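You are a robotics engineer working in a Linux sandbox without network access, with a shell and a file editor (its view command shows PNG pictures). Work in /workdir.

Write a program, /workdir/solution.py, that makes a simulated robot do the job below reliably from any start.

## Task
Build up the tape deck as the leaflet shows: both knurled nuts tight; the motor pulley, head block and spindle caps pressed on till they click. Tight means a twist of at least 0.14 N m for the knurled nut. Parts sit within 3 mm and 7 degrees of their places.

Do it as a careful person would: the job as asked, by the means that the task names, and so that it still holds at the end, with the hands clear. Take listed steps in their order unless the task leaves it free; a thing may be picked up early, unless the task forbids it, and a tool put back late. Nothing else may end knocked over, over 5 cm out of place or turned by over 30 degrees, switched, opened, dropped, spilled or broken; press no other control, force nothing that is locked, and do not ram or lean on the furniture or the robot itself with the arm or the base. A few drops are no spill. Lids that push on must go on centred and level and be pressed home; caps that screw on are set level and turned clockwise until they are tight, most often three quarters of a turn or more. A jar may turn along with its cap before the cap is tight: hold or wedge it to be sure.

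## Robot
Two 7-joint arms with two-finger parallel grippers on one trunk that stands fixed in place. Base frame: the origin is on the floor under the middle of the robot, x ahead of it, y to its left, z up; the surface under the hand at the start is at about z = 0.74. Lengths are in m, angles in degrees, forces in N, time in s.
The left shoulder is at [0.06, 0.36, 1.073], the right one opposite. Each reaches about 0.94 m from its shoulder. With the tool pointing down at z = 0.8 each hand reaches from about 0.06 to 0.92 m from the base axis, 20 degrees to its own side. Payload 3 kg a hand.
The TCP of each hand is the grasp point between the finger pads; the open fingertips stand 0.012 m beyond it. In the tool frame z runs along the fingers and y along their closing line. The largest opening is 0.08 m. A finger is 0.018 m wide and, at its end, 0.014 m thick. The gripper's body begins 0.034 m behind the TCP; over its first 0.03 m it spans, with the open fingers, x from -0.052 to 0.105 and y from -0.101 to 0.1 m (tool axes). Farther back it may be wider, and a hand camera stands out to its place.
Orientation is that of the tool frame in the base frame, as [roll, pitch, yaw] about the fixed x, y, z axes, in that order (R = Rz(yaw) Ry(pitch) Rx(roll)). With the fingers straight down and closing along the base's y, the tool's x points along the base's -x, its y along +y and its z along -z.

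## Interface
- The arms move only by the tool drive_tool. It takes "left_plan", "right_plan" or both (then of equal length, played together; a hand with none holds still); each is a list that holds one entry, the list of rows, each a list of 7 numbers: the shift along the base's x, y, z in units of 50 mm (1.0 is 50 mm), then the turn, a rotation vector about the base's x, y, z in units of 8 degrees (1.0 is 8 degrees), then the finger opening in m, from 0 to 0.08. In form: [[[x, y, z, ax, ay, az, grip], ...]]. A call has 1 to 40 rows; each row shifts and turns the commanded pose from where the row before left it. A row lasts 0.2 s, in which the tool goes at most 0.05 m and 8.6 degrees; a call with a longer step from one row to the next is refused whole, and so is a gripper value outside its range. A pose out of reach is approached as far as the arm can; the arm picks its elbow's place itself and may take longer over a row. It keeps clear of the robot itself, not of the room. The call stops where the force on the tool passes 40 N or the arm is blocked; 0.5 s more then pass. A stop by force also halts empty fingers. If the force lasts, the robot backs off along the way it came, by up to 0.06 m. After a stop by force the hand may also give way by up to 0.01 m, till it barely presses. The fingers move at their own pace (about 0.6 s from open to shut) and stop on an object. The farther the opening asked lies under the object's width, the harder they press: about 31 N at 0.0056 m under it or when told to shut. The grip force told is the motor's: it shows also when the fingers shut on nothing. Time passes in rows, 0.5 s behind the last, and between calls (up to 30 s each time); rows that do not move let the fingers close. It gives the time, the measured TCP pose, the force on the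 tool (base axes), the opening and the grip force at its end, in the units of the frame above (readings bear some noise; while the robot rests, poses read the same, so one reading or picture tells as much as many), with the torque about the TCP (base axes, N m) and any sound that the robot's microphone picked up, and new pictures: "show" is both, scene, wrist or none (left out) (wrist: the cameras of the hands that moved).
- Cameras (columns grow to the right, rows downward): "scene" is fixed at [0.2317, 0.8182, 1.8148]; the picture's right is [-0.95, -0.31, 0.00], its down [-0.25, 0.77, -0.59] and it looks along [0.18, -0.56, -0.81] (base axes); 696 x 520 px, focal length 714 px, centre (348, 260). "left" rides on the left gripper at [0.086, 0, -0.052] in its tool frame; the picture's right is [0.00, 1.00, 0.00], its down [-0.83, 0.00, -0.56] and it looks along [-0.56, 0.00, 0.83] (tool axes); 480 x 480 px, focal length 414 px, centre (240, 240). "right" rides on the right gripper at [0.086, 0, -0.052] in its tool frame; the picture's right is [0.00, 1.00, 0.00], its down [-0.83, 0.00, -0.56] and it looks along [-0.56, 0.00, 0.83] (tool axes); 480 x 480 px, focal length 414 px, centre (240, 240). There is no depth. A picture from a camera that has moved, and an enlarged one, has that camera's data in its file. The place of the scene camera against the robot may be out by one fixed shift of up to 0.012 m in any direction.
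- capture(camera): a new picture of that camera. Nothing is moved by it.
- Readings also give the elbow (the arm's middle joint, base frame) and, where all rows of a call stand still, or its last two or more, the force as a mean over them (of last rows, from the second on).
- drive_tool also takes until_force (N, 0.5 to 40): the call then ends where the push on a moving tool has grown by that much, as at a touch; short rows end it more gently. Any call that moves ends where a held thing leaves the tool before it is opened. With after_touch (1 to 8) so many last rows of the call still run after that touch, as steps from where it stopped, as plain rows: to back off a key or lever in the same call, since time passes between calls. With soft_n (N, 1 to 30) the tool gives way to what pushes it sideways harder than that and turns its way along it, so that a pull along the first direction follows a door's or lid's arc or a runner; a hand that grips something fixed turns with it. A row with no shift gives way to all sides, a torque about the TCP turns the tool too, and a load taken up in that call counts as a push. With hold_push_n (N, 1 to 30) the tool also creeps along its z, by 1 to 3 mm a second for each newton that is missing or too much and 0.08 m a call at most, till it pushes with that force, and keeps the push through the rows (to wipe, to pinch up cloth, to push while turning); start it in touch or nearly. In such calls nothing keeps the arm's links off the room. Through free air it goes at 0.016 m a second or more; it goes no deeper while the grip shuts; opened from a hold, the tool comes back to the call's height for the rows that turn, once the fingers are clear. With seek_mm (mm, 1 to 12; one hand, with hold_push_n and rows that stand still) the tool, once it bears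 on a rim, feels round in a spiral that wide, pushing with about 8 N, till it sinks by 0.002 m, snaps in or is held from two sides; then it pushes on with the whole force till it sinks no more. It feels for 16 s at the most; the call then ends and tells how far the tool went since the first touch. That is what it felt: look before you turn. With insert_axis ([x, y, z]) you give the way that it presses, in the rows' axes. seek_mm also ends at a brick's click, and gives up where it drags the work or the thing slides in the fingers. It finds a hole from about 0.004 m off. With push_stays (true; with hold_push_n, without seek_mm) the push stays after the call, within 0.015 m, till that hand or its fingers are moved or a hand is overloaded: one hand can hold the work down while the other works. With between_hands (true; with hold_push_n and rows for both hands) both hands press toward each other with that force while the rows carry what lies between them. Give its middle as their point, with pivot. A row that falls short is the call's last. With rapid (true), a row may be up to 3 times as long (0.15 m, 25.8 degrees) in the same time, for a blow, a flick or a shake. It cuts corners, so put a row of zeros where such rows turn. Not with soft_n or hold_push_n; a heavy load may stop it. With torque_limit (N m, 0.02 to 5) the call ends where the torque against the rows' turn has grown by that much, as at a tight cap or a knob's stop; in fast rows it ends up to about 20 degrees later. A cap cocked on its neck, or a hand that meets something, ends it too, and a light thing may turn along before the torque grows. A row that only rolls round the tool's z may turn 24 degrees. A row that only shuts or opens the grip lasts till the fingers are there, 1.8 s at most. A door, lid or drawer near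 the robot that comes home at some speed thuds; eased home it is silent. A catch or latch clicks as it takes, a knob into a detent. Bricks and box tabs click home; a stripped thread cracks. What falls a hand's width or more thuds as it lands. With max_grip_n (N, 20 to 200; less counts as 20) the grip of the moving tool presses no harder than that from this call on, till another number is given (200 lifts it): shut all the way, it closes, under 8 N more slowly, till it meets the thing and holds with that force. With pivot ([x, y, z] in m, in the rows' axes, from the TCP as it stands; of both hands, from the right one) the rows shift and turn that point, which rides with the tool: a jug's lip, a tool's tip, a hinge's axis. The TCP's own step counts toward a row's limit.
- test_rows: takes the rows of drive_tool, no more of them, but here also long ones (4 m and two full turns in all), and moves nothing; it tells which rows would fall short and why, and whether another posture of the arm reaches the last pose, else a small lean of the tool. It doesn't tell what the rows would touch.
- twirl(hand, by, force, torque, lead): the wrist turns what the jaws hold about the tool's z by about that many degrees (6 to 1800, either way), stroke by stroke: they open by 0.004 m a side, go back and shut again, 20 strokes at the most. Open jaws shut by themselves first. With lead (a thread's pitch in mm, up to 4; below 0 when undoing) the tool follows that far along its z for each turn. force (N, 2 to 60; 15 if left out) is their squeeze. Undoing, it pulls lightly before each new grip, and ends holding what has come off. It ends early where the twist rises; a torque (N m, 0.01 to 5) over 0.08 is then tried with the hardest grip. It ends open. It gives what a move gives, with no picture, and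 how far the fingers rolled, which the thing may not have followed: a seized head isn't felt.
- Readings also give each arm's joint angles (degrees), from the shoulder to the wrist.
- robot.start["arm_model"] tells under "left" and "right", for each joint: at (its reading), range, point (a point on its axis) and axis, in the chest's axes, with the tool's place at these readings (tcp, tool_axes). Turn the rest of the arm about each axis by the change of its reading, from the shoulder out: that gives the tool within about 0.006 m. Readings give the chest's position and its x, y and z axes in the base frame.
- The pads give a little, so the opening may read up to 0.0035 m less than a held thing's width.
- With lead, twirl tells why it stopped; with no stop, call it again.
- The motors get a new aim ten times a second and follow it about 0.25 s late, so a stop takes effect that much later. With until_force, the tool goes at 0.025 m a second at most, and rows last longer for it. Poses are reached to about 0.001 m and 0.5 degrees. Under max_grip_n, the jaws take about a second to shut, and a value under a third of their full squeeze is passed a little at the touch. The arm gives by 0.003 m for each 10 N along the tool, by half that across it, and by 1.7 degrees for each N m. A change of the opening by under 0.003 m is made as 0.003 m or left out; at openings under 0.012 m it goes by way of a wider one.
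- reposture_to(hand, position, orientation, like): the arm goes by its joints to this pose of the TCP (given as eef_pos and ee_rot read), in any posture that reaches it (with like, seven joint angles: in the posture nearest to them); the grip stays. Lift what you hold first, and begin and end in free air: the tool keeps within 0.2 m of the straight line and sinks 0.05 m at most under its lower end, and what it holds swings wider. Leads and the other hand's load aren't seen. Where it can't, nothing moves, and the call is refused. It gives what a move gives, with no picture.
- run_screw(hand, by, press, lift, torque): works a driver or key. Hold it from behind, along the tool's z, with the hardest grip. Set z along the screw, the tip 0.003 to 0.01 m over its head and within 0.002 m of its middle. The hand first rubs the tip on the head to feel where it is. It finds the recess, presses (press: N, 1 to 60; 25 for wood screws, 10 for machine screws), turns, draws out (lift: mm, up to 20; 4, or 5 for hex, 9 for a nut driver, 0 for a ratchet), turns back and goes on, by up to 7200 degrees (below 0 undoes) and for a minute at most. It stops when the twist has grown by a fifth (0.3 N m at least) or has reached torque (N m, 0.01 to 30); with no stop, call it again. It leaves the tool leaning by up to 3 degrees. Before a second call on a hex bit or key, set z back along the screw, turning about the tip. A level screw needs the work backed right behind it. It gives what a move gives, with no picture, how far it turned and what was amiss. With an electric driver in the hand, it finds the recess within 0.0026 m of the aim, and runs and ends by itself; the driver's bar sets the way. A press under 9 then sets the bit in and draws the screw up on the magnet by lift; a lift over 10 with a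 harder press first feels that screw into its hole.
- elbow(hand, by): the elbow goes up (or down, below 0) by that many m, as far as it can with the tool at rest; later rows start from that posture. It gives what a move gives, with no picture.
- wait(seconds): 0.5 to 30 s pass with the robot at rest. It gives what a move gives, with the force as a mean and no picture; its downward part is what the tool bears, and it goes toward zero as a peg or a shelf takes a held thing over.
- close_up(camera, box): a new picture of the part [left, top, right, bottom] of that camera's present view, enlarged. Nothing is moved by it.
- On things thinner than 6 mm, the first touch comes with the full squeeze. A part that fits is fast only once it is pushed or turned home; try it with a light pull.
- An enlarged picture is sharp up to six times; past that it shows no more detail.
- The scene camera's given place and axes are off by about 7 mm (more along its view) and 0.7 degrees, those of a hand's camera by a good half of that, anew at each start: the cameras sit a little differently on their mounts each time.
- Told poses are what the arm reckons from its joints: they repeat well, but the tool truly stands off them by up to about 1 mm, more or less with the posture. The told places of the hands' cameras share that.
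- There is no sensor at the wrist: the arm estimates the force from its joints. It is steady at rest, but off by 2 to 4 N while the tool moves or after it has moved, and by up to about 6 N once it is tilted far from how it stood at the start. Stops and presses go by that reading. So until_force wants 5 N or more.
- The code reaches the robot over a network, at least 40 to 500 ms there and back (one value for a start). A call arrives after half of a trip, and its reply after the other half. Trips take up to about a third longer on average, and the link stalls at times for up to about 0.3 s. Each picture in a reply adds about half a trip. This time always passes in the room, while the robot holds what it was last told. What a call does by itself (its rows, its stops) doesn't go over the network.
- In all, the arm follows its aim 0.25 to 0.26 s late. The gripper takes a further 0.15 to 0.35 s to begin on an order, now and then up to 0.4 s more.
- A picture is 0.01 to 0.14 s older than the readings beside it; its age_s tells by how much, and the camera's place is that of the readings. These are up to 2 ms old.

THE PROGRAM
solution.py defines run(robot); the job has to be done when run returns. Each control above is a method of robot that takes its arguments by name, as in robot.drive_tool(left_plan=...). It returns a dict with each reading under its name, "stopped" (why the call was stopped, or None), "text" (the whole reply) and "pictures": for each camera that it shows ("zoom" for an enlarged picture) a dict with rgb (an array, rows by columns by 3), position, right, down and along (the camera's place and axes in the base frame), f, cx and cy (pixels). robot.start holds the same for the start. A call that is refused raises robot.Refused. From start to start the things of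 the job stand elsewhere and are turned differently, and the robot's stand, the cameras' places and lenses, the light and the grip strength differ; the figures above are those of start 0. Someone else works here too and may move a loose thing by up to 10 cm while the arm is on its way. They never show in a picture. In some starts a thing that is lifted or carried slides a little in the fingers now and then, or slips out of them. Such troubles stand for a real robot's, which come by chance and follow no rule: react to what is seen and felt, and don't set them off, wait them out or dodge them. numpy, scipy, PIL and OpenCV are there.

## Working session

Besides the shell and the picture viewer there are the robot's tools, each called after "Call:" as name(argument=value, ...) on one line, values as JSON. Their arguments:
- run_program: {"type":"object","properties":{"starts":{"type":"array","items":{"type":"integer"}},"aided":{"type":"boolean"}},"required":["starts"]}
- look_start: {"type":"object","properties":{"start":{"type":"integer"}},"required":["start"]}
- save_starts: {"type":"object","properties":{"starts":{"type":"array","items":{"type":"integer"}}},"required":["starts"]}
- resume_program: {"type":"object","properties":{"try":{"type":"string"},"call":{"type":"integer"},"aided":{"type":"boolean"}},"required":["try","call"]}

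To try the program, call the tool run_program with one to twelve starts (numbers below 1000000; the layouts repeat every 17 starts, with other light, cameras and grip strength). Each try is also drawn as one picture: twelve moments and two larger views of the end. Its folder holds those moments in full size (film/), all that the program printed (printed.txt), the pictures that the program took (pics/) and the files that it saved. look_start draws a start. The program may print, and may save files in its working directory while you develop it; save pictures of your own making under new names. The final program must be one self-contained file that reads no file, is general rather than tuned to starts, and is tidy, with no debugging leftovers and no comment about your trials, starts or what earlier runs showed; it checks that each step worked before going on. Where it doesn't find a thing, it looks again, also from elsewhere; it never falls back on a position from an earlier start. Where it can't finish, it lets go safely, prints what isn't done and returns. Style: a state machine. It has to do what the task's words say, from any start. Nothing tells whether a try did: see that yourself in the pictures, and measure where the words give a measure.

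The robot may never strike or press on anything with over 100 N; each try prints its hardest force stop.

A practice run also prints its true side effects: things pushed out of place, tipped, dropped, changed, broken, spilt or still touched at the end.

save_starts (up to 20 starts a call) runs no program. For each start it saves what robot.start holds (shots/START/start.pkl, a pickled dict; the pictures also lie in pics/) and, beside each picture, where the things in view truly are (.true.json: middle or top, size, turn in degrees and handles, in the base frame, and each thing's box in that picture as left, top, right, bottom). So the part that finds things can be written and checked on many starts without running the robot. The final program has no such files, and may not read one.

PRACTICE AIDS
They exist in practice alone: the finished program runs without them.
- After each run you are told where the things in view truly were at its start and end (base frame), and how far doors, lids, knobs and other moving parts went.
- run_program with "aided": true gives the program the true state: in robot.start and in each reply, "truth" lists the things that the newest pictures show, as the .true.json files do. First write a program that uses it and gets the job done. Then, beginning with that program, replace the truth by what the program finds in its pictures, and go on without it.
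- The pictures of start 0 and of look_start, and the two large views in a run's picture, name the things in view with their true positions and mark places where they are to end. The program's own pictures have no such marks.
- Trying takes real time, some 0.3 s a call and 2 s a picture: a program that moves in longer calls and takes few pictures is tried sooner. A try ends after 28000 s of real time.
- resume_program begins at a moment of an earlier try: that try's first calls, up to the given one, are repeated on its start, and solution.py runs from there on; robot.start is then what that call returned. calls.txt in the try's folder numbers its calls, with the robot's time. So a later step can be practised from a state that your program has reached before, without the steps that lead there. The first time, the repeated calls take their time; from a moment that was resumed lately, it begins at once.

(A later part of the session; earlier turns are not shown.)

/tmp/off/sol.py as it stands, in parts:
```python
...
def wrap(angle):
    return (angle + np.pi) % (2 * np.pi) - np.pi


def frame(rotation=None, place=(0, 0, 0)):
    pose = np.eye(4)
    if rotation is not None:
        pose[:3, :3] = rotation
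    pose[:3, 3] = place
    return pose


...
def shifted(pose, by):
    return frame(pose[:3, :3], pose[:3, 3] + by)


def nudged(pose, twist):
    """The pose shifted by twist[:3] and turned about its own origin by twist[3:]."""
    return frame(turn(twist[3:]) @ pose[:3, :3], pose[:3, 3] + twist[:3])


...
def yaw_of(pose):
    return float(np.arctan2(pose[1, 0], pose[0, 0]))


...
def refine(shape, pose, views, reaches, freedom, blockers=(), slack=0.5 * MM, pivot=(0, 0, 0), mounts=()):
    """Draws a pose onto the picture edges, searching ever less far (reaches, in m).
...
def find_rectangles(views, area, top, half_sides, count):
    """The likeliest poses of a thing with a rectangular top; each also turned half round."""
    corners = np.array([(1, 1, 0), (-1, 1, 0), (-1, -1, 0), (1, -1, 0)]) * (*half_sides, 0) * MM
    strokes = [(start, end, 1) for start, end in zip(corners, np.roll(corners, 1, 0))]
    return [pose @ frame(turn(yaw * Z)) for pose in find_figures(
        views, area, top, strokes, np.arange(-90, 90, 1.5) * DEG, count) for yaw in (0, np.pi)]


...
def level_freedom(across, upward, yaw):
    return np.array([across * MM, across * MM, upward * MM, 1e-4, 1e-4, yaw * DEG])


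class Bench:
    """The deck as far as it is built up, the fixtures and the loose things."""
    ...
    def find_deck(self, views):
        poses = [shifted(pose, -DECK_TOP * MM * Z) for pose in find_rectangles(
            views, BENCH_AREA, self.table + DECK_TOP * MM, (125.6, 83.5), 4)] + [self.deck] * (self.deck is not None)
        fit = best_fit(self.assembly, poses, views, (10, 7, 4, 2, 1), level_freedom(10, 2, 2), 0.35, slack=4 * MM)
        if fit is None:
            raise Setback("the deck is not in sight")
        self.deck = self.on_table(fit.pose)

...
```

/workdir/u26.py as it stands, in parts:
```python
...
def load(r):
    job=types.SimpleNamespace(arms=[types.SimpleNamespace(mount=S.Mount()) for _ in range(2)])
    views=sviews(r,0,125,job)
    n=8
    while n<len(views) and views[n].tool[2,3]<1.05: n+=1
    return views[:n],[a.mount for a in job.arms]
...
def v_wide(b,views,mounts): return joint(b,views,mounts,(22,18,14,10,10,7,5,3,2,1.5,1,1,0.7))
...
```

```bash
cd /workdir && cat > u27.py <<'EOF'
from u26 import *
rng=np.random.default_rng(int(sys.argv[1]))
for r in sys.argv[2:]:
    views,mounts=load(r); told=[v.told for v in views]
    b=S.Bench(); b.find_deck(views[:8]); ref=v_wide(b,views,mounts).pose
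    for k in range(4):
        P={id(m):S.nudged(S.frame(),rng.normal(size=6)*np.r_[4*MM,4*MM,4*MM,0.4*DEG,0.4*DEG,0.4*DEG]*(k>0)) for m in mounts}
        for v,t in zip(views,told): v.told=t@P[id(v.mount)]
        for m in mounts: m.error=S.frame()
        poses=[S.shifted(p,-S.DECK_TOP*MM*Z) for p in S.find_rectangles(views[:8],S.BENCH_AREA,S.TABLE+S.DECK_TOP*MM,(125.6,83.5),8)]
        good=lambda p: np.linalg.norm((p-ref)[:2,3])<0.025 and abs(S.wrap(S.yaw_of(p)-S.yaw_of(ref)))<0.2
        out=[r,k,'rank',[i//2 for i,p in enumerate(poses) if good(p)]]
        for reaches,slack in (((10,7,4,2,1),4),((20,14,10,7,4,2,1),6)):
            fits=[S.refine(S.DECK,p,views[:8],np.array(reaches)*MM,S.level_freedom(10,2,2),slack=slack*MM) for p in poses]
            g=max((f for f in fits if good(f.pose)),key=lambda f:f.evidence,default=None); w=max((f for f in fits if not good(f.pose)),key=lambda f:f.evidence)
            out.append('| good %s wrong %.2f/%.2f'%('%.2f/%.2f'%(g.support,g.evidence) if g else None,w.support,w.evidence))
        print(*out,flush=True)
EOF
(python u27.py 1 036_start132 036_start130 036_start131 > /tmp/a.txt 2>&1 &  python u27.py 2 031_start128 036_start139 036_start135 > /tmp/b.txt 2>&1; wait); cat /tmp/a.txt /tmp/b.txt
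```

```text
036_start132 0 rank [0] | good 0.68/0.96 wrong 0.25/-0.18 | good 0.74/1.17 wrong 0.24/-0.21
036_start132 1 rank [0] | good 0.30/-0.35 wrong 0.23/-0.21 | good 0.52/0.42 wrong 0.24/-0.21
036_start132 2 rank [0] | good 0.66/0.95 wrong 0.24/-0.21 | good 0.66/0.96 wrong 0.22/-0.22
036_start132 3 rank [0] | good 0.32/-0.29 wrong 0.26/-0.18 | good 0.56/0.55 wrong 0.23/-0.22
036_start130 0 rank [0] | good 0.77/1.43 wrong 0.26/-0.36 | good 0.77/1.44 wrong 0.26/-0.38
036_start130 1 rank [0] | good 0.38/-0.10 wrong 0.25/-0.39 | good 0.60/0.83 wrong 0.25/-0.41
036_start130 2 rank [0] | good 0.66/1.01 wrong 0.24/-0.40 | good 0.71/1.21 wrong 0.25/-0.38
036_start130 3 rank [0] | good 0.51/0.44 wrong 0.21/-0.49 | good 0.63/0.91 wrong 0.21/-0.50
036_start131 0 rank [0] | good 0.78/1.24 wrong 0.15/-0.24 | good 0.78/1.24 wrong 0.23/-0.15
036_start131 1 rank [0] | good 0.69/0.93 wrong 0.23/-0.15 | good 0.78/1.23 wrong 0.23/-0.15
036_start131 2 rank [1] | good 0.57/0.55 wrong 0.26/-0.48 | good 0.65/0.82 wrong 0.28/-0.42
036_start131 3 rank [0] | good 0.72/1.05 wrong 0.15/-0.24 | good 0.72/1.05 wrong 0.23/-0.16
031_start128 0 rank [0] | good 0.77/1.39 wrong 0.24/-0.21 | good 0.77/1.39 wrong 0.24/-0.21
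031_start128 1 rank [0] | good 0.75/1.32 wrong 0.24/-0.22 | good 0.75/1.32 wrong 0.24/-0.22
031_start128 2 rank [3] | good 0.60/0.78 wrong 0.24/-0.22 | good 0.66/0.99 wrong 0.24/-0.22
031_start128 3 rank [2] | good 0.67/1.06 wrong 0.24/-0.21 | good 0.76/1.37 wrong 0.21/-0.25
036_start139 0 rank [1] | good 0.72/1.18 wrong 0.27/-0.51 | good 0.71/1.14 wrong 0.28/-0.49
036_start139 1 rank [2] | good 0.47/0.23 wrong 0.14/-0.51 | good 0.63/0.84 wrong 0.27/-0.53
036_start139 2 rank [1] | good 0.47/0.28 wrong 0.20/-0.37 | good 0.63/0.85 wrong 0.17/-0.44
036_start139 3 rank [2] | good 0.63/0.83 wrong 0.20/-0.37 | good 0.62/0.82 wrong 0.18/-0.41
036_start135 0 rank [0] | good 0.77/1.29 wrong 0.33/-0.22 | good 0.77/1.28 wrong 0.32/-0.27
036_start135 1 rank [0] | good 0.70/1.02 wrong 0.29/-0.37 | good 0.69/1.01 wrong 0.27/-0.46
036_start135 2 rank [0] | good 0.74/1.20 wrong 0.31/-0.32 | good 0.74/1.19 wrong 0.32/-0.29
036_start135 3 rank [0] | good 0.72/1.12 wrong 0.30/-0.33 | good 0.73/1.15 wrong 0.30/-0.36
```

```bash
cd /workdir && ls && wc -l src/*.py && cat src/h_bench.py
```

```text
__pycache__
a.txt
b.txt
build.py
data
dev.py
devhooks.py
dims.py
dropmode.txt
e1.py
e_drop.py
e_nut.py
e_self.py
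ed.py
ex.py
ex2.py
mkexp.py
mont.py
off.py
pics
pl.sh
resume.txt
runs
shots
sol_023.py
sol_031.py
sol_036.py
solution.py
src
start0
t1.py
t10.py
t11.py
t12.py
t13.py
t14.py
t15.py
t16.py
t17.py
t18.py
t19.py
t2.py
t20.py
t21.py
t22.py
t23.py
t24.py
t25.py
t26.py
t27.py
t28.py
t3.py
t4.py
t5.py
t6.py
t7.py
t8.py
t9.py
tidy.py
truths.py
u1.py
u10.py
u11.py
u12.py
u13.py
u14.py
u15.py
u16.py
u17.py
u18.py
u19.py
u1b.py
u2.py
u20.py
u21.py
u22.py
u23.py
u24.py
u25.py
u26.py
u27.py
u3.py
u4.py
u5.py
u6.py
u7.py
u8.py
u9.py
v
    97 src/a_geom.py
   194 src/b_shape.py
   251 src/c_models.py
   207 src/d_fit.py
   305 src/e_search.py
    79 src/f_space.py
   386 src/g_arm.py
   262 src/h_bench.py
   267 src/i_plan.py
   393 src/j_job.py
  2441 total
# ---------------------------------------------------------------- what is on the bench

BENCH_AREA = np.array([[0.2, -0.58], [0.95, 0.65]])
LIKELY = 0.06       # the least worth of a sighting that is more than chance
PLATE_SEARCH = (0.01, 0.01, 0.01, 0.2, 0.2, 0.1), (10, 7, 5, 3, 2, 1)       # freedom and reaches


def best_fit(shape, poses, views, reaches, freedom, least, **options):
    """The best supported of the fits that start at these poses, if it is supported enough."""
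    fits = [refine(shape, pose, views, np.array(reaches) * MM, freedom, **options) for pose in poses]
    return max((fit for fit in fits if fit.support >= least), key=lambda fit: fit.evidence, default=None)


def level_freedom(across, upward, yaw):
    return np.array([across * MM, across * MM, upward * MM, 1e-4, 1e-4, yaw * DEG])


class Bench:
    """The deck as far as it is built up, the fixtures and the loose things."""

    def __init__(self):
        self.deck, self.assembly, self.filled = None, DECK, []
        self.leaflet, self.boards, self.plate_home = None, [], None
        self.loose = []
        self.blanks = []        # sightings that a closer look did not bear out

    @property
    def table(self):
        return TABLE if self.deck is None else self.deck[2, 3]

    def on_table(self, pose):
        return frame(pose[:3, :3], (*pose[:2, 3], self.table))

    def seat_pose(self, seat):
        return self.deck @ frame(None, seat.place)

    def build_up(self, seats):
        self.assembly, self.filled = DECK, list(seats)
        for seat in self.filled:
            self.assembly = self.assembly.joined(seat.kind.shape, seat.place)

    def blockers(self, without=None):
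        """The large things that hide others."""
        return [(self.assembly, self.deck), *([(LEAFLET, self.leaflet)] if self.leaflet is not None else []),
                *((part.kind.shape, part.pose) for part in self.loose
                  if part.kind is PLATE and part is not without)]

    def things(self, without=None):
        if not self.boards:
            return [(UNSEEN, frame(None, TABLE * Z))]
        clutter = [(CLUTTER, pose @ frame(np.diag([1, np.sign(pose[1, 3] - self.deck[1, 3]), 1])))
                   for _, pose in self.boards if without is None or self.remoteness(without.middle) < 0.1]
        return [*self.blockers(without), *self.boards, *clutter, *(
            (part.kind.shape, part.pose) for part in self.loose
            if part.kind is not PLATE and part is not without and not part.spare)]

    def space(self, without=None, near=None):
        """The room over the whole bench or, more finely, near a place."""
        grid = (Grid(BENCH_AREA[0] - 0.15, BENCH_AREA[1] + 0.15, 3 * MM) if near is None
                else Grid(near[:2] - 0.2, near[:2] + 0.2, MM))
        return Space(self.things(without), self.table, grid)

    def remoteness(self, place):
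        """How far a place is from the deck or the nearest board."""
        return min(np.linalg.norm(np.maximum(np.abs(apply(invert(pose), place)[:2]) - (0.155, 0.085), 0))
                   for pose in (self.deck, *(pose for _, pose in self.boards)))

    def grounds(self, spot, radius):
        """The heights of the surfaces that a part may lie on near a spot, the nearest first."""
        tops = [(self.deck, (127, 85), DECK_TOP), *((pose, (155, 85), BOARD_TOP) for _, pose in self.boards)]
        if any(seat.kind is PLATE for seat in self.filled):
            tops.insert(0, (self.deck @ frame(None, (0, -47 * MM, 0)), (98, 22), DECK_TOP + 27))
        heights = [next((top for pose, half, top in tops if (np.abs(
            apply(invert(pose), np.r_[spot[:2], 0] + radius * way)[:2]) < np.array(half) * MM).all()), 0)
            for way in (0 * X, X, Y, -X, -Y)]
        return [self.table + height * MM for height in dict.fromkeys(heights)]

    def find_deck(self, views):
        poses = [shifted(pose, -DECK_TOP * MM * Z) for pose in find_rectangles(
            views, BENCH_AREA, self.table + DECK_TOP * MM, (125.6, 83.5), 4)] + [self.deck] * (self.deck is not None)
        fit = best_fit(self.assembly, poses, views, (10, 7, 4, 2, 1), level_freedom(10, 2, 2), 0.35, slack=4 * MM)
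        if fit is None:
            raise Setback("the deck is not in sight")
        self.deck = self.on_table(fit.pose)

    def calibrate(self, views, mounts):
        """Fits the deck to all views at once, and with it how these cameras sit."""
        fit = best_fit(self.assembly, [self.deck], views, (10, 7, 5, 3, 2, 1.5, 1, 1, 0.7),
                       level_freedom(10, 0.4, 2), 0.45, slack=0.7 * MM, mounts=mounts)
        if fit is None:
            raise Setback("the pictures of the deck do not agree")
        note("calibrated", fit.support, fit.pose[:3, 3], [twist_between(frame(), m.error) * 1e3 for m in mounts])  #D
        self.deck = fit.pose

    def deck_in(self, view, blockers):
        """The deck's pose as one view has it."""
        fit = best_fit(self.assembly, [self.deck], [view], (4, 3, 2, 1.5, 1, 0.7), level_freedom(2, 0.6, 0.4),
                       0.4, blockers=blockers, slack=0.05 * MM)
        if fit is None:
            raise Surprise("the deck is not where it was")
        note("  deck", fit.support, fit.length, twist_between(self.deck, fit.pose)[[0, 1, 2, 5]] * 1e3)  #D
        show("deck", view, self.assembly, fit.pose)  #D
        return fit.pose

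    def empty_seats(self, views):
        """The seats in sight on which no view has their part."""
        empty = []
        for seat in SEATS:
            others = Bench()
            others.build_up(other for other in SEATS if other is not seat)
            pose, blockers = self.seat_pose(seat), [(others.assembly, self.deck)]
            sightings = [locate(seat.kind, pose, [view], blockers, level_freedom(1.5, 0.5, 1)) for view in views]
            note("  review", seat.kind.name, [(seen.support, seen.colour, seen.length) for seen in sightings])  #D
            sightings = [seen for seen in sightings if seen.length > 20 * MM]
            if sightings and not any(seen.support > 0.4 and seen.colour > 0.3 for seen in sightings):
                empty.append(seat)
        return empty

    def find_leaflet(self, views):
        """Its foot is a long edge behind the deck that ends on both sides."""
        strokes = [(-0.21 * Y, 0.21 * Y, 1), (0.22 * Y, 0.28 * Y, -1.5), (-0.28 * Y, -0.22 * Y, -1.5)]
        x, y = self.deck[:2, 3]
        feet = find_figures(views, np.array([[x + 0.05, y - 0.25], [1.05, y + 0.25]]), self.table, strokes,
                            np.arange(-30, 30) * DEG, 4)
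        fit = best_fit(LEAFLET, [foot @ LEAFLET_LEAN for foot in feet], views, (12, 6, 3, 2, 1.5),
                       (0.01, 0.02, 0.0005, 0.02, 0.02, 0.03), 0.5, blockers=self.blockers()[:1])
        if fit is not None:
            self.leaflet = fit.pose

    def plate_guesses(self, views):
        """Groups of poses for the plate: level on its bars, then leaning anyhow along something blue."""
        tops = find_rectangles(views, BENCH_AREA, self.table + (BOARD_TOP + 12 + PLATE_TOP) * MM, (98, 22), 14)
        yield [shifted(top, -PLATE_TOP * MM * Z) for top in tops]
        for points in coloured_lumps(views, Grid(*BENCH_AREA, 5 * MM), self.table + np.arange(-30, 130, 8) * MM,
                                     "blue", self.blockers(), 3):
            along = np.linalg.eigh(np.cov(points.T))[1][:, 2]
            across = unit(np.cross(Z, along))
            pose = frame(np.c_[along, across, np.cross(along, across)], points.mean(0))
            yield [pose @ frame(turn(yaw * Z) @ turn(roll * DEG * X))
                   for yaw in (0, np.pi) for roll in range(-80, 81, 20)]

    def find_plate(self, views):
        blockers, plates = self.blockers(), []
        for poses in self.plate_guesses(views):
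            for pose in poses:
                near = views_of(pose[:3, 3], views, (), 5)
                if near and colour_share(PLATE.shape, [pose] * len(near), near, blockers) > 0.45:
                    plates.append(examine(PLATE, pose, near, blockers, *PLATE_SEARCH))
            if any(plate.sure and plate.support > 0.65 for plate in plates):
                break
        self.loose += sorted((plate for plate in plates if plate.sure), key=lambda plate: -plate.worth)[:1]

    def find_boards(self, views):
        """The board that the plate came on has the bars."""
        poses = [shifted(pose, -BOARD_TOP * MM * Z) for pose in find_rectangles(
            views, BENCH_AREA, self.table + BOARD_TOP * MM, (155, 85), 10) if pose[0, 0] > 0.7]
        found = []
        while len(found) < 2:
            fit = best_fit(PLAIN_BOARD, poses, views, (5, 3, 2, 1, 1), level_freedom(10, 0.5, 2), 0.42,
                           blockers=self.blockers())
            if fit is None:
                raise Setback("the boards are not in sight")
            found.append(self.on_table(fit.pose))
            poses = [pose for pose in poses if np.linalg.norm(pose[:2, 3] - fit.pose[:2, 3]) > 0.17]
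        found.sort(key=lambda pose: -np.linalg.norm((pose - self.plate_home)[:3, 3]))
        self.boards = list(zip(BOARDS, found))

    def is_on(self, part, seat):
        """Whether a part is on the pins of its seat."""
        x, y, z = apply(invert(self.seat_pose(seat)), part.middle) - part.kind.middle
        return np.hypot(x, y) < 3 * MM and z < seat.rise - 2 * MM and part.is_like(
            Sighting(seat.kind, self.seat_pose(seat)))

    def is_loose(self, sighting):
        return not any(sighting.overlaps(Sighting(seat.kind, self.seat_pose(seat))) for seat in self.filled)

    def identify(self, kinds, views, spot, radius, attitudes_tried):
        """Sightings of the loose thing at a spot, the best first: which kind it is, then how it lies."""
        blockers = self.blockers()
        first = recognise(kinds, views, spot, radius, self.grounds(spot, 0)[0], blockers, (6, 2))
        again = [sighting for best in first[:1] if best.worth > 0 for ground in self.grounds(best.middle, 12 * MM)
                 for sighting in recognise(
                     [best.kind], views, best.middle, 8 * MM, ground, blockers, (attitudes_tried,) * 2)]
        return sorted(filter(self.is_loose, first + again), key=lambda sighting: -sighting.worth)

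    def look_closer(self, part, views):
        """What close views show near a part, if anything, and whether that is beyond doubt."""
        blockers = self.blockers(without=part)
        if part.kind is PLATE:
            sightings = [examine(PLATE, part.pose @ frame(turn(yaw * Z)), views, blockers, *PLATE_SEARCH)
                         for yaw in (0, np.pi)]
        else:
            sightings = [examine(part.kind, part.pose, views, blockers, ROUGH_FREEDOM),
                         *self.identify(SMALL_KINDS, views, part.middle, 18 * MM, 5),
                         *(sighting for ground in self.grounds(part.middle, 12 * MM) for sighting in recognise(
                             [part.kind], views, part.middle, 18 * MM, ground, blockers, (16, 16)))]
        sightings = sorted(filter(self.is_loose, sightings), key=lambda sighting: -sighting.worth)
        note("  closer", len(views), [(s.support, s.colour) for s in sightings[:1]], [(s.kind.name[:6], int(s.tilt / DEG), int(s.worth * 1e3)) for s in sightings if s is sightings[0] or not s.is_like(sightings[0])][:4])  #D
        own = next((sighting for sighting in sightings if sighting.kind is part.kind and sighting.sure), None)
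        sightings = [sighting for sighting in sightings if own is None or sighting.overlaps(own)]
        if not sightings or not sightings[0].sure:
            return None, False
        best = sightings[0]
        return best, all(other.is_like(best) or other.worth < 0.9 * best.worth for other in sightings)

    def steadied(self, part, views):
        """The part's pose, fitted finely: stood square if it nearly does, and on what bears it."""
        kind, blockers = part.kind, self.blockers(without=part)
        blockers = [(shape, pose) for shape, pose in blockers if shape is not kind.shape]
        freedom = np.r_[np.full(3, 2 * MM), np.full(3, 8 * DEG)]
        pose = examine(kind, part.pose, views, blockers, freedom, (1.5, 1, 0.7, 0.5)).pose
        note("  fine", apply(pose, kind.middle) * 1e3, pose[:3, 2], "low", (apply(pose, kind.points)[:, 2].min() - self.table) * 1e3)  #D
        middle, rotation = apply(pose, kind.middle), pose[:3, :3]
        for axis in (rotation.T[2:] if kind.round else rotation.T):
            if abs(axis[2]) > np.cos(5 * DEG):
                rotation, freedom[3:5] = turn_between(axis, np.sign(axis[2]) * Z) @ rotation, 1e-4
        pose = frame(rotation, middle - rotation @ kind.middle)
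        gaps = np.array(self.grounds(middle, kind.radius)) - kind.bottom(pose)
        if np.abs(gaps).min() < 2.5 * MM:
            pose, freedom[2] = shifted(pose, gaps[np.abs(gaps).argmin()] * Z), 0.05 * MM
        pose = examine(kind, pose, views, blockers, freedom, (1.5, 1, 0.7, 0.5)).pose
        for view in views: show("inspect", view, kind.shape, pose)  #D
        return pose

    def find_parts(self, views, wanted, thorough):
        """Looks for these kinds, one entry a part, wherever edges meet; if thorough, on the deck too."""
        kinds = [kind for kind in SMALL_KINDS if kind in wanted]
        middles = np.array([pose[:2, 3] for _, pose in self.boards])
        grid = Grid(middles.min(0) - (0.26, 0.32), middles.max(0) + (0.32, 0.22), 1.5 * MM)
        spots = busy_spots(views, grid, self.table + 15 * MM, self.blockers(), 45)
        if thorough:
            spots += [spot for top in (DECK_TOP, DECK_TOP + 27) for spot in busy_spots(
                views, Grid(self.deck[:2, 3] - 0.16, self.deck[:2, 3] + 0.16, 1.5 * MM),
                self.table + (top + 8) * MM, self.blockers(), 12)
                if abs(self.grounds(spot, 0)[0] - self.table - top * MM) < MM]
        found = []
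        for spot in spots:
            if not any(part.covers(spot) and part.worth > 2 * LIKELY for part in found):
                found += (self.identify(kinds, views, spot, 20 * MM, 16) if thorough
                          else self.identify(kinds, views, spot, 20 * MM, 5)[:1])
        for part in sorted(found, key=self.credit, reverse=True):
            if part.worth > LIKELY / 2 and not any(part.overlaps(other) for other in self.loose):
                part.spare = (part.worth < LIKELY
                              or sum(other.kind is part.kind for other in self.loose) >= wanted.count(part.kind))
                self.loose.append(part)

    def credit(self, part):
        """A sighting's worth, less for a far one and for one that came to nothing before."""
        blanks = sum(blank.kind is part.kind and blank.covers(part.middle) for blank in self.blanks)
        return part.worth / (1 + self.remoteness(part.middle) / 0.12) / (1 + blanks)

    def take_stock(self, views, wanted):
        self.loose, again = [], bool(self.boards)
        self.find_leaflet(views)
        if PLATE in wanted:
            self.find_plate(views)
        if self.plate_home is None:
            if not self.loose:
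                raise Setback("the head plate is not in sight")
            self.plate_home = self.loose[0].pose
        self.find_boards(views)
        self.find_parts(views, wanted, thorough=again)
```

```bash
cd /workdir && cat src/i_plan.py
```

```text
# ---------------------------------------------------------------- planning how to hold things

LEANS = np.arange(-35, 56, 5) * DEG
RELEASE_LEANS = np.arange(-35, 56, 2.5) * DEG
RELEASE_UPS = np.c_[np.sin(RELEASE_LEANS), 0 * RELEASE_LEANS, -np.cos(RELEASE_LEANS)]   # in the tool frame
HAND_BOTTOM = np.minimum((finger_points(0) @ RELEASE_UPS.T).min(0) - TIP_ROOM - 0.3 * MM,
                         (BODY_POINTS @ RELEASE_UPS.T).min(0) - BODY_ROOM - 1 * MM)
PAD_SPOTS = np.array(list(product((0, -3, 3, -5.5, 5.5), (0,), (2, 5, 7.5, 9.5)))) * MM
MOST_DROP = 4.5 * MM
LEAST_LEEWAY = 0.7 * MM
ASKEW = 12 * DEG    # a part that sits more askew in the fingers is set down and taken anew
THIN = 6 * MM       # so is one that hangs by a pin thinner than this


class Manner(Enum):
    """Ways to take a part, the best first."""
    IN_LINE = auto()    # by a grip, with the fingers along its axis, so that it can go straight to its seat
    LEANING = auto()    # by a grip, at any lean, to stand it up or to move it
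    LOOSE = auto()      # across it anyhow, to get it out of a tight place


@dataclass(eq=False)
class Hold:
    """A pose of the hand about a part of that width, with the opening to come or to leave by."""
    tool: np.ndarray
    held: np.ndarray            # the part's pose in the tool frame
    width: float
    opening: float
    value: float
    play: float = 0.0           # by how much the part may get narrower, as it swings in the fingers
    then: np.ndarray = None     # the hand's pose for taking the part anew
    arm: Arm = None


def count_alike(tool, others, reach):
    return sum(np.abs(tool[:3, :3] - other[:3, :3]).max() < 0.3 and np.linalg.norm((tool - other)[:2, 3]) < reach
               for other in others)


def safety(leeway):
    return np.interp(leeway / MM, (0, 2, 4, 8), (-2, 1, 2, 2.3))


def progress(kind, tilt):
    """How near a part is to standing upright, once it is let go at this tilt."""
    return np.interp(tilt, np.r_[np.array([0, 0.4, 0.7, 1]) * kind.topple, np.array([90, 112, 125, 180]) * DEG],
                     (10, 9.2, 7.2, 3, 4.5, 3.2, 0, 0.5))


def release_values(kind, rotation, places):
    """For a part held so, at each release lean: its progress, and how far the hand reaches below it."""
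    drop = np.maximum((kind.points @ rotation.T @ RELEASE_UPS.T).min(0) + places @ RELEASE_UPS.T - HAND_BOTTOM, 0)
    gain = progress(kind, kind.tilt(RELEASE_UPS @ rotation[:, 2])) - 0.35 * drop / MM
    return np.where(drop < MOST_DROP, gain, -np.inf), drop


def facing(kind, pose, up):
    """Of the two poses that a reversible part has, the one whose top is up."""
    if kind.reversible and pose[:3, 2] @ up < 0:
        return pose @ frame(turn(np.pi * X), kind.height * Z)
    return pose


def closing_lines(rotation, grip):
    """The nearly level directions in which the fingers can shut on a grip of a part turned so."""
    if grip.across is not None:
        lines = [rotation @ grip.across]
    elif abs(rotation[2, 2]) > np.cos(8 * DEG):
        lines = [rotation @ turn(angle * Z) @ X for angle in np.arange(0, 180, 15) * DEG]
    else:
        lines = [unit(np.cross(rotation[:, 2], Z))]
    return [sign * line for line in lines for sign in (1, -1) if abs(line[2]) < np.sin(14 * DEG)]


def loose_grips(kind, rotation):
    """Grips straight across a part that is turned so, from all sides, the narrowest first."""
    grips = []
    for yaw in np.arange(0, 180, 15) * DEG:
        across, along = turn(yaw * Z)[:2] @ rotation
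        extent = (kind.points - kind.middle) @ across
        middle = kind.middle + across * (extent.max() + extent.min()) / 2
        grips.append(Grip(np.ptp(extent), middle - 3.5 * MM * along, middle + 3.5 * MM * along, across))
    return sorted((grip for grip in grips if grip.width < OPEN), key=lambda grip: grip.width)


def places_in_hand(kind, grip, rotation, lean):
    """Where the part's origin may lie in the tool frame when it is turned so, and how well it is held.

    The fingers, coming down at that lean, have to get past the part's wider portions.
    """
    line, points = grip.line @ rotation.T, kind.points @ rotation.T
    places = (PAD_SPOTS - line[1::max(3, len(line) // 9), None]).reshape(-1, 3)
    places = places[np.unique(np.rint(places / (1.5 * MM)), axis=0, return_index=True)[1]]
    x, _, z = np.moveaxis(line + places[:, None], -1, 0)
    on_pad = (np.abs(x) < 8 * MM) * np.interp(z / MM, (-6, -5, 8, 11.5), (0, 1, 1, 0.5), right=0)
    length = on_pad.sum(1)
    off_middle = np.abs((x * on_pad).sum(1)) / np.maximum(length, 1)
    off_balance = np.abs((rotation @ kind.middle + places)[:, 0])
    x, y, z = np.moveaxis(points + places[:, None], -1, 0)
    wider, depth = np.abs(y) - grip.width / 2, 13.2 * MM - z
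    swept = depth * np.tan(lean) / 2 * (wider > 2.5 * MM)
    snags = ((wider > 0.6 * MM) & (depth > 0) & (np.abs(x - swept) < 10.5 * MM + np.abs(swept))
             | (np.abs(x) < 25 * MM) & (z < -29 * MM)).any(1)
    good = (length >= 4) & ~snags
    return places[good], (0.2 * np.minimum(length, 10) - (0.1 * off_middle + 0.015 * off_balance) / MM)[good]


def find_grasps(part, space, manner):
    """Holds that the hand has room for."""
    kind, grasps, in_line = part.kind, [], manner is Manner.IN_LINE
    pose = facing(kind, part.pose, Z)
    bottom = min(kind.bottom(pose), space.height(part.middle))
    grips = [grip for grip in kind.grips if grip.width > THIN or not in_line]
    for rank, grip in enumerate(loose_grips(kind, pose[:3, :3]) if manner is Manner.LOOSE else grips):
        play = grip.width / 2 * (manner is Manner.LOOSE)
        for line in closing_lines(pose[:3, :3], grip):
            yaw = np.arctan2(-line[0], line[1])
            roll = turn_between(turn(yaw * Z) @ Y, line)
            axis = (roll @ turn(yaw * Z)).T @ pose[:3, 2]
            for lean in [np.arctan2(axis[0], axis[2])] if in_line else LEANS:
                if abs(lean) > LEANS[-1] or in_line and abs(axis[1]) > 0.1:
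                    continue
                rotation = roll @ tool_rotation(yaw, lean)
                in_hand = rotation.T @ pose[:3, :3]
                places, values = places_in_hand(kind, grip, in_hand, lean)
                values = values - 0.3 * abs(lean) - 0.3 * rank
                if not in_line:
                    values = values + release_values(kind, in_hand, places)[0].max(1)
                points = pose[:3, 3] - places @ rotation.T
                tips = points[:, 2] + (finger_points(grip.width) @ rotation[2]).min() - bottom
                usable = np.isfinite(values) & (tips > 0)
                if not usable.any():
                    continue
                tools = np.array([frame(rotation, point) for point in points[usable]])
                openings, leeway = space.best_openings(tools, grip.width, np.array([7, 5, 3.5, 2]) * MM)
                values = (values + 0.15 * np.minimum(tips, 4 * MM) / MM)[usable] + safety(leeway)
                grasps += [Hold(tools[i], facing(kind, invert(tools[i]) @ pose, -Z), grip.width, openings[i],
                                values[i], play) for i in np.argsort(-values)[:3]
                           if leeway[i] > LEAST_LEEWAY and openings[i] <= OPEN]
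    return grasps


class Planner:
    """Plans the holds for one part on its way to one seat."""

    def __init__(self, bench, arms, part, seat, failed):
        self.bench, self.arms, self.part, self.seat, self.failed = bench, arms, part, seat, failed
        self.space = bench.space(without=part)
        self.seat_space = bench.space(without=part, near=bench.seat_pose(seat)[:3, 3])

    def best_for(self, arm, holds, count=1):
        """The best of the holds that this arm reaches, its strain and earlier failures counted in."""
        chosen = []
        for hold in sorted(holds, key=lambda hold: -hold.value):
            if len(chosen) >= count and hold.value <= chosen[count - 1].value:
                break
            cost = 1.5 * arm.joints.strain(hold.tool, self.space) + 0.5 * arm.distance(hold.tool[:3, 3])
            if hold.then is not None and np.isfinite(cost):
                cost += min(3, *(other.joints.strain(hold.then, self.space) for other in self.arms))
            cost += 1.5 * count_alike(hold.tool, self.failed, 25 * MM)
            if np.isfinite(cost) and not count_alike(hold.tool, arm.dead_ends, 50 * MM):
                chosen = sorted([*chosen, replace(hold, arm=arm, value=hold.value - cost)],
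                                key=lambda hold: -hold.value)
        return chosen[:count]

    def pick(self):
        """A hold with which the part can go straight to its seat, else one to set it down better."""
        near = self.bench.space(without=self.part, near=self.part.middle)
        for manner in Manner:
            sequel, count = (self.fit, 10) if manner is Manner.IN_LINE else (self.rest, 4)
            grasps = find_grasps(self.part, near, manner)
            pairs = [(grasp, sequel(grasp)) for arm in self.arms for grasp in self.best_for(arm, grasps, count)]
            if any(following for _, following in pairs):
                return max((pair for pair in pairs if pair[1]), key=lambda pair: pair[0].value + 0.7 * pair[1].value)[0]
        raise Surprise(f"no hand can take the {self.part.kind.name} where it lies")

    def onto(self, grasp, pose, spins, space):
        """The hold that brings the part, grasped so, to a pose turned by one of the spins; or None."""
        tools = [pose @ frame(turn(spin * DEG * Z)) @ invert(grasp.held) for spin in spins]
        openings, leeway = space.best_openings(tools, grasp.width, np.array([5, 3.5, 2]) * MM)
        holds = [replace(grasp, tool=tool, opening=opening, value=safety(room) - 0.1 * abs(wrap(
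            split_rotation(tool[:3, :3])[1] - grasp.arm.heading(tool[:3, 3]))))
            for tool, opening, room in zip(tools, openings, leeway) if room > LEAST_LEEWAY]
        return next(iter(self.best_for(grasp.arm, holds)), None)

    def fit(self, grasp):
        """The hold that puts the part, grasped so, on the seat; or None."""
        if angle_between(grasp.held[:3, 2], -Z) > ASKEW or grasp.width < THIN or grasp.play:
            return None
        spins = range(0, 360, 10 if self.seat.kind.round else 360)
        return self.onto(grasp, self.bench.seat_pose(self.seat), spins, self.seat_space)

    @cached_property
    def spots(self):
        """Free level places between and on the boards, and how well each suits the next pick."""
        bench, radius = self.bench, self.part.kind.radius
        corners = np.vstack([apply(pose, np.array(list(product((-135, 135), (-65, 65), (0,)))) * MM)
                             for _, pose in bench.boards])[:, :2]
        points = Grid(corners.min(0), corners.max(0), 15 * MM).points(0).reshape(-1, 3)
        points = points[Delaunay(corners).find_simplex(points[:, :2]) >= 0]
        points[:, 2] = self.space.height(points)
        around = [self.space.height(points + (radius + 14 * MM) * turn(angle * Z) @ X)
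                  for angle in np.arange(8) * np.pi / 4]
        room = self.space.gap(points + 2 * MM * Z) - radius
        seat = bench.seat_pose(self.seat)[:3, 3]
        awkward = np.min([np.maximum(np.abs(np.linalg.norm((points - arm.joints.shoulder)[:, :2], axis=1)
                                            - 0.54) - 0.14, 0) + max(arm.distance(seat) - 0.74, 0) * 2
                          for arm in self.arms], 0)
        values = (np.minimum(room, 35 * MM) / (25 * MM) - awkward / (30 * MM)
                  + np.minimum(self.space.gap(points + 45 * MM * Z), 0.11) / 0.07
                  - np.linalg.norm(points - self.part.middle, axis=1))
        good = ((np.abs(around - points[:, 2]) < MM).all(0) & (room > 14 * MM)
                & (points[:, 2] < bench.table + (BOARD_TOP + 1) * MM))
        best = np.flatnonzero(good)[np.argsort(-values[good])[:70]]
        return points[best], values[best]

    def rest(self, grasp):
        """The hold that sets the part, grasped so, down on a free place as upright as can be; or None."""
        kind, held, (spots, spot_values), holds = self.part.kind, grasp.held, self.spots, []
        if kind is PLATE and np.linalg.norm((self.part.pose - self.bench.plate_home)[:3, 3]) > 15 * MM:
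            return self.onto(grasp, self.bench.plate_home, (0, 180), self.space)
        (gains,), (drops,) = release_values(kind, held[:3, :3], held[None, :3, 3])
        opening = min(grasp.width + 12 * MM, OPEN)
        for i, yaw in product(np.argsort(-gains)[:3], np.arange(0, 360, 30) * DEG):
            if not np.isfinite(gains[i]) or not len(spots):
                break
            rotation = tool_rotation(yaw, RELEASE_LEANS[i])
            offset = rotation @ apply(held, kind.middle)
            offset[2] = (apply(held, kind.points) @ rotation[2]).min() - drops[i]
            tools = np.array([frame(rotation, spot - offset) for spot in spots])
            leeway = np.minimum(self.space.body_room(tools), self.space.finger_room(tools, opening))
            values = gains[i] + spot_values + np.minimum(leeway, 15 * MM) / (15 * MM)
            values -= 2 * (np.abs(rotation - grasp.tool[:3, :3]).max() < 0.6 and not kind.round)
            top, thens = rotation @ held[:3, 2], [None] * len(spots)
            if kind.tilt(top[2]) > kind.topple:
                righting = tool_rotation(np.arctan2(-top[1], -top[0]), -22 * DEG)
                thens = [frame(righting, spot + 16 * MM * Z) for spot in spots]
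                values += np.interp(self.space.body_room(thens), (0, 15 * MM), (-3, 0))
            holds += [replace(grasp, tool=tool, opening=opening, value=value, then=then)
                      for tool, value, then, room in zip(tools, values, thens, leeway) if room > 5 * MM]
        return next(iter(self.best_for(grasp.arm, holds)), None)

    def lookouts(self, arm, place, count):
        """Tool poses from which the camera sees a place from different sides."""
        heading, blockers = arm.heading(place), self.bench.blockers(without=self.part)
        above = arm.joints.shoulder + np.clip(arm.distance(place), 0.37, 0.73) * turn(heading * Z) @ X
        above[2] = max(place[2] + 0.13, TRAVEL_HEIGHTS[0] + 0.01)
        around = place + 7 * MM * np.array([Z, X, Y, -X, -Y])
        tools, shown = [], []
        for yaw in heading + np.arange(-150, 151, 30) * DEG:
            for tool in (frame(tool_rotation(yaw), above + rise * Z) for rise in (0, 0.04, 0.08)):
                view = arm.lens.taken_from(tool)
                share = view.open_to(around, blockers).mean()
                if (view.inside(view.project(around)[0], 40).all() and share > 0.5
                        and self.space.body_room([shifted(tool, -15 * MM * Z)])[0] > 12 * MM
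                        and arm.joints.strain(tool, self.space) < 1.2):
                    tools.append(tool)
                    shown.append(share)
                    break
        chosen = []
        while tools and len(chosen) < count:
            apart = [min((angle_between(tool[:3, 0], other[:3, 0]) for other in chosen), default=0) for tool in tools]
            effort = [angle_between(tool[:3, 0], (chosen or [arm.aim])[-1][:3, 0]) for tool in tools]
            best = int(np.argmax(np.minimum(apart, 90 * DEG) - 0.3 * np.array(effort) + 4 * np.array(shown)))
            chosen.append(tools.pop(best))
            del shown[best]
        return chosen
```

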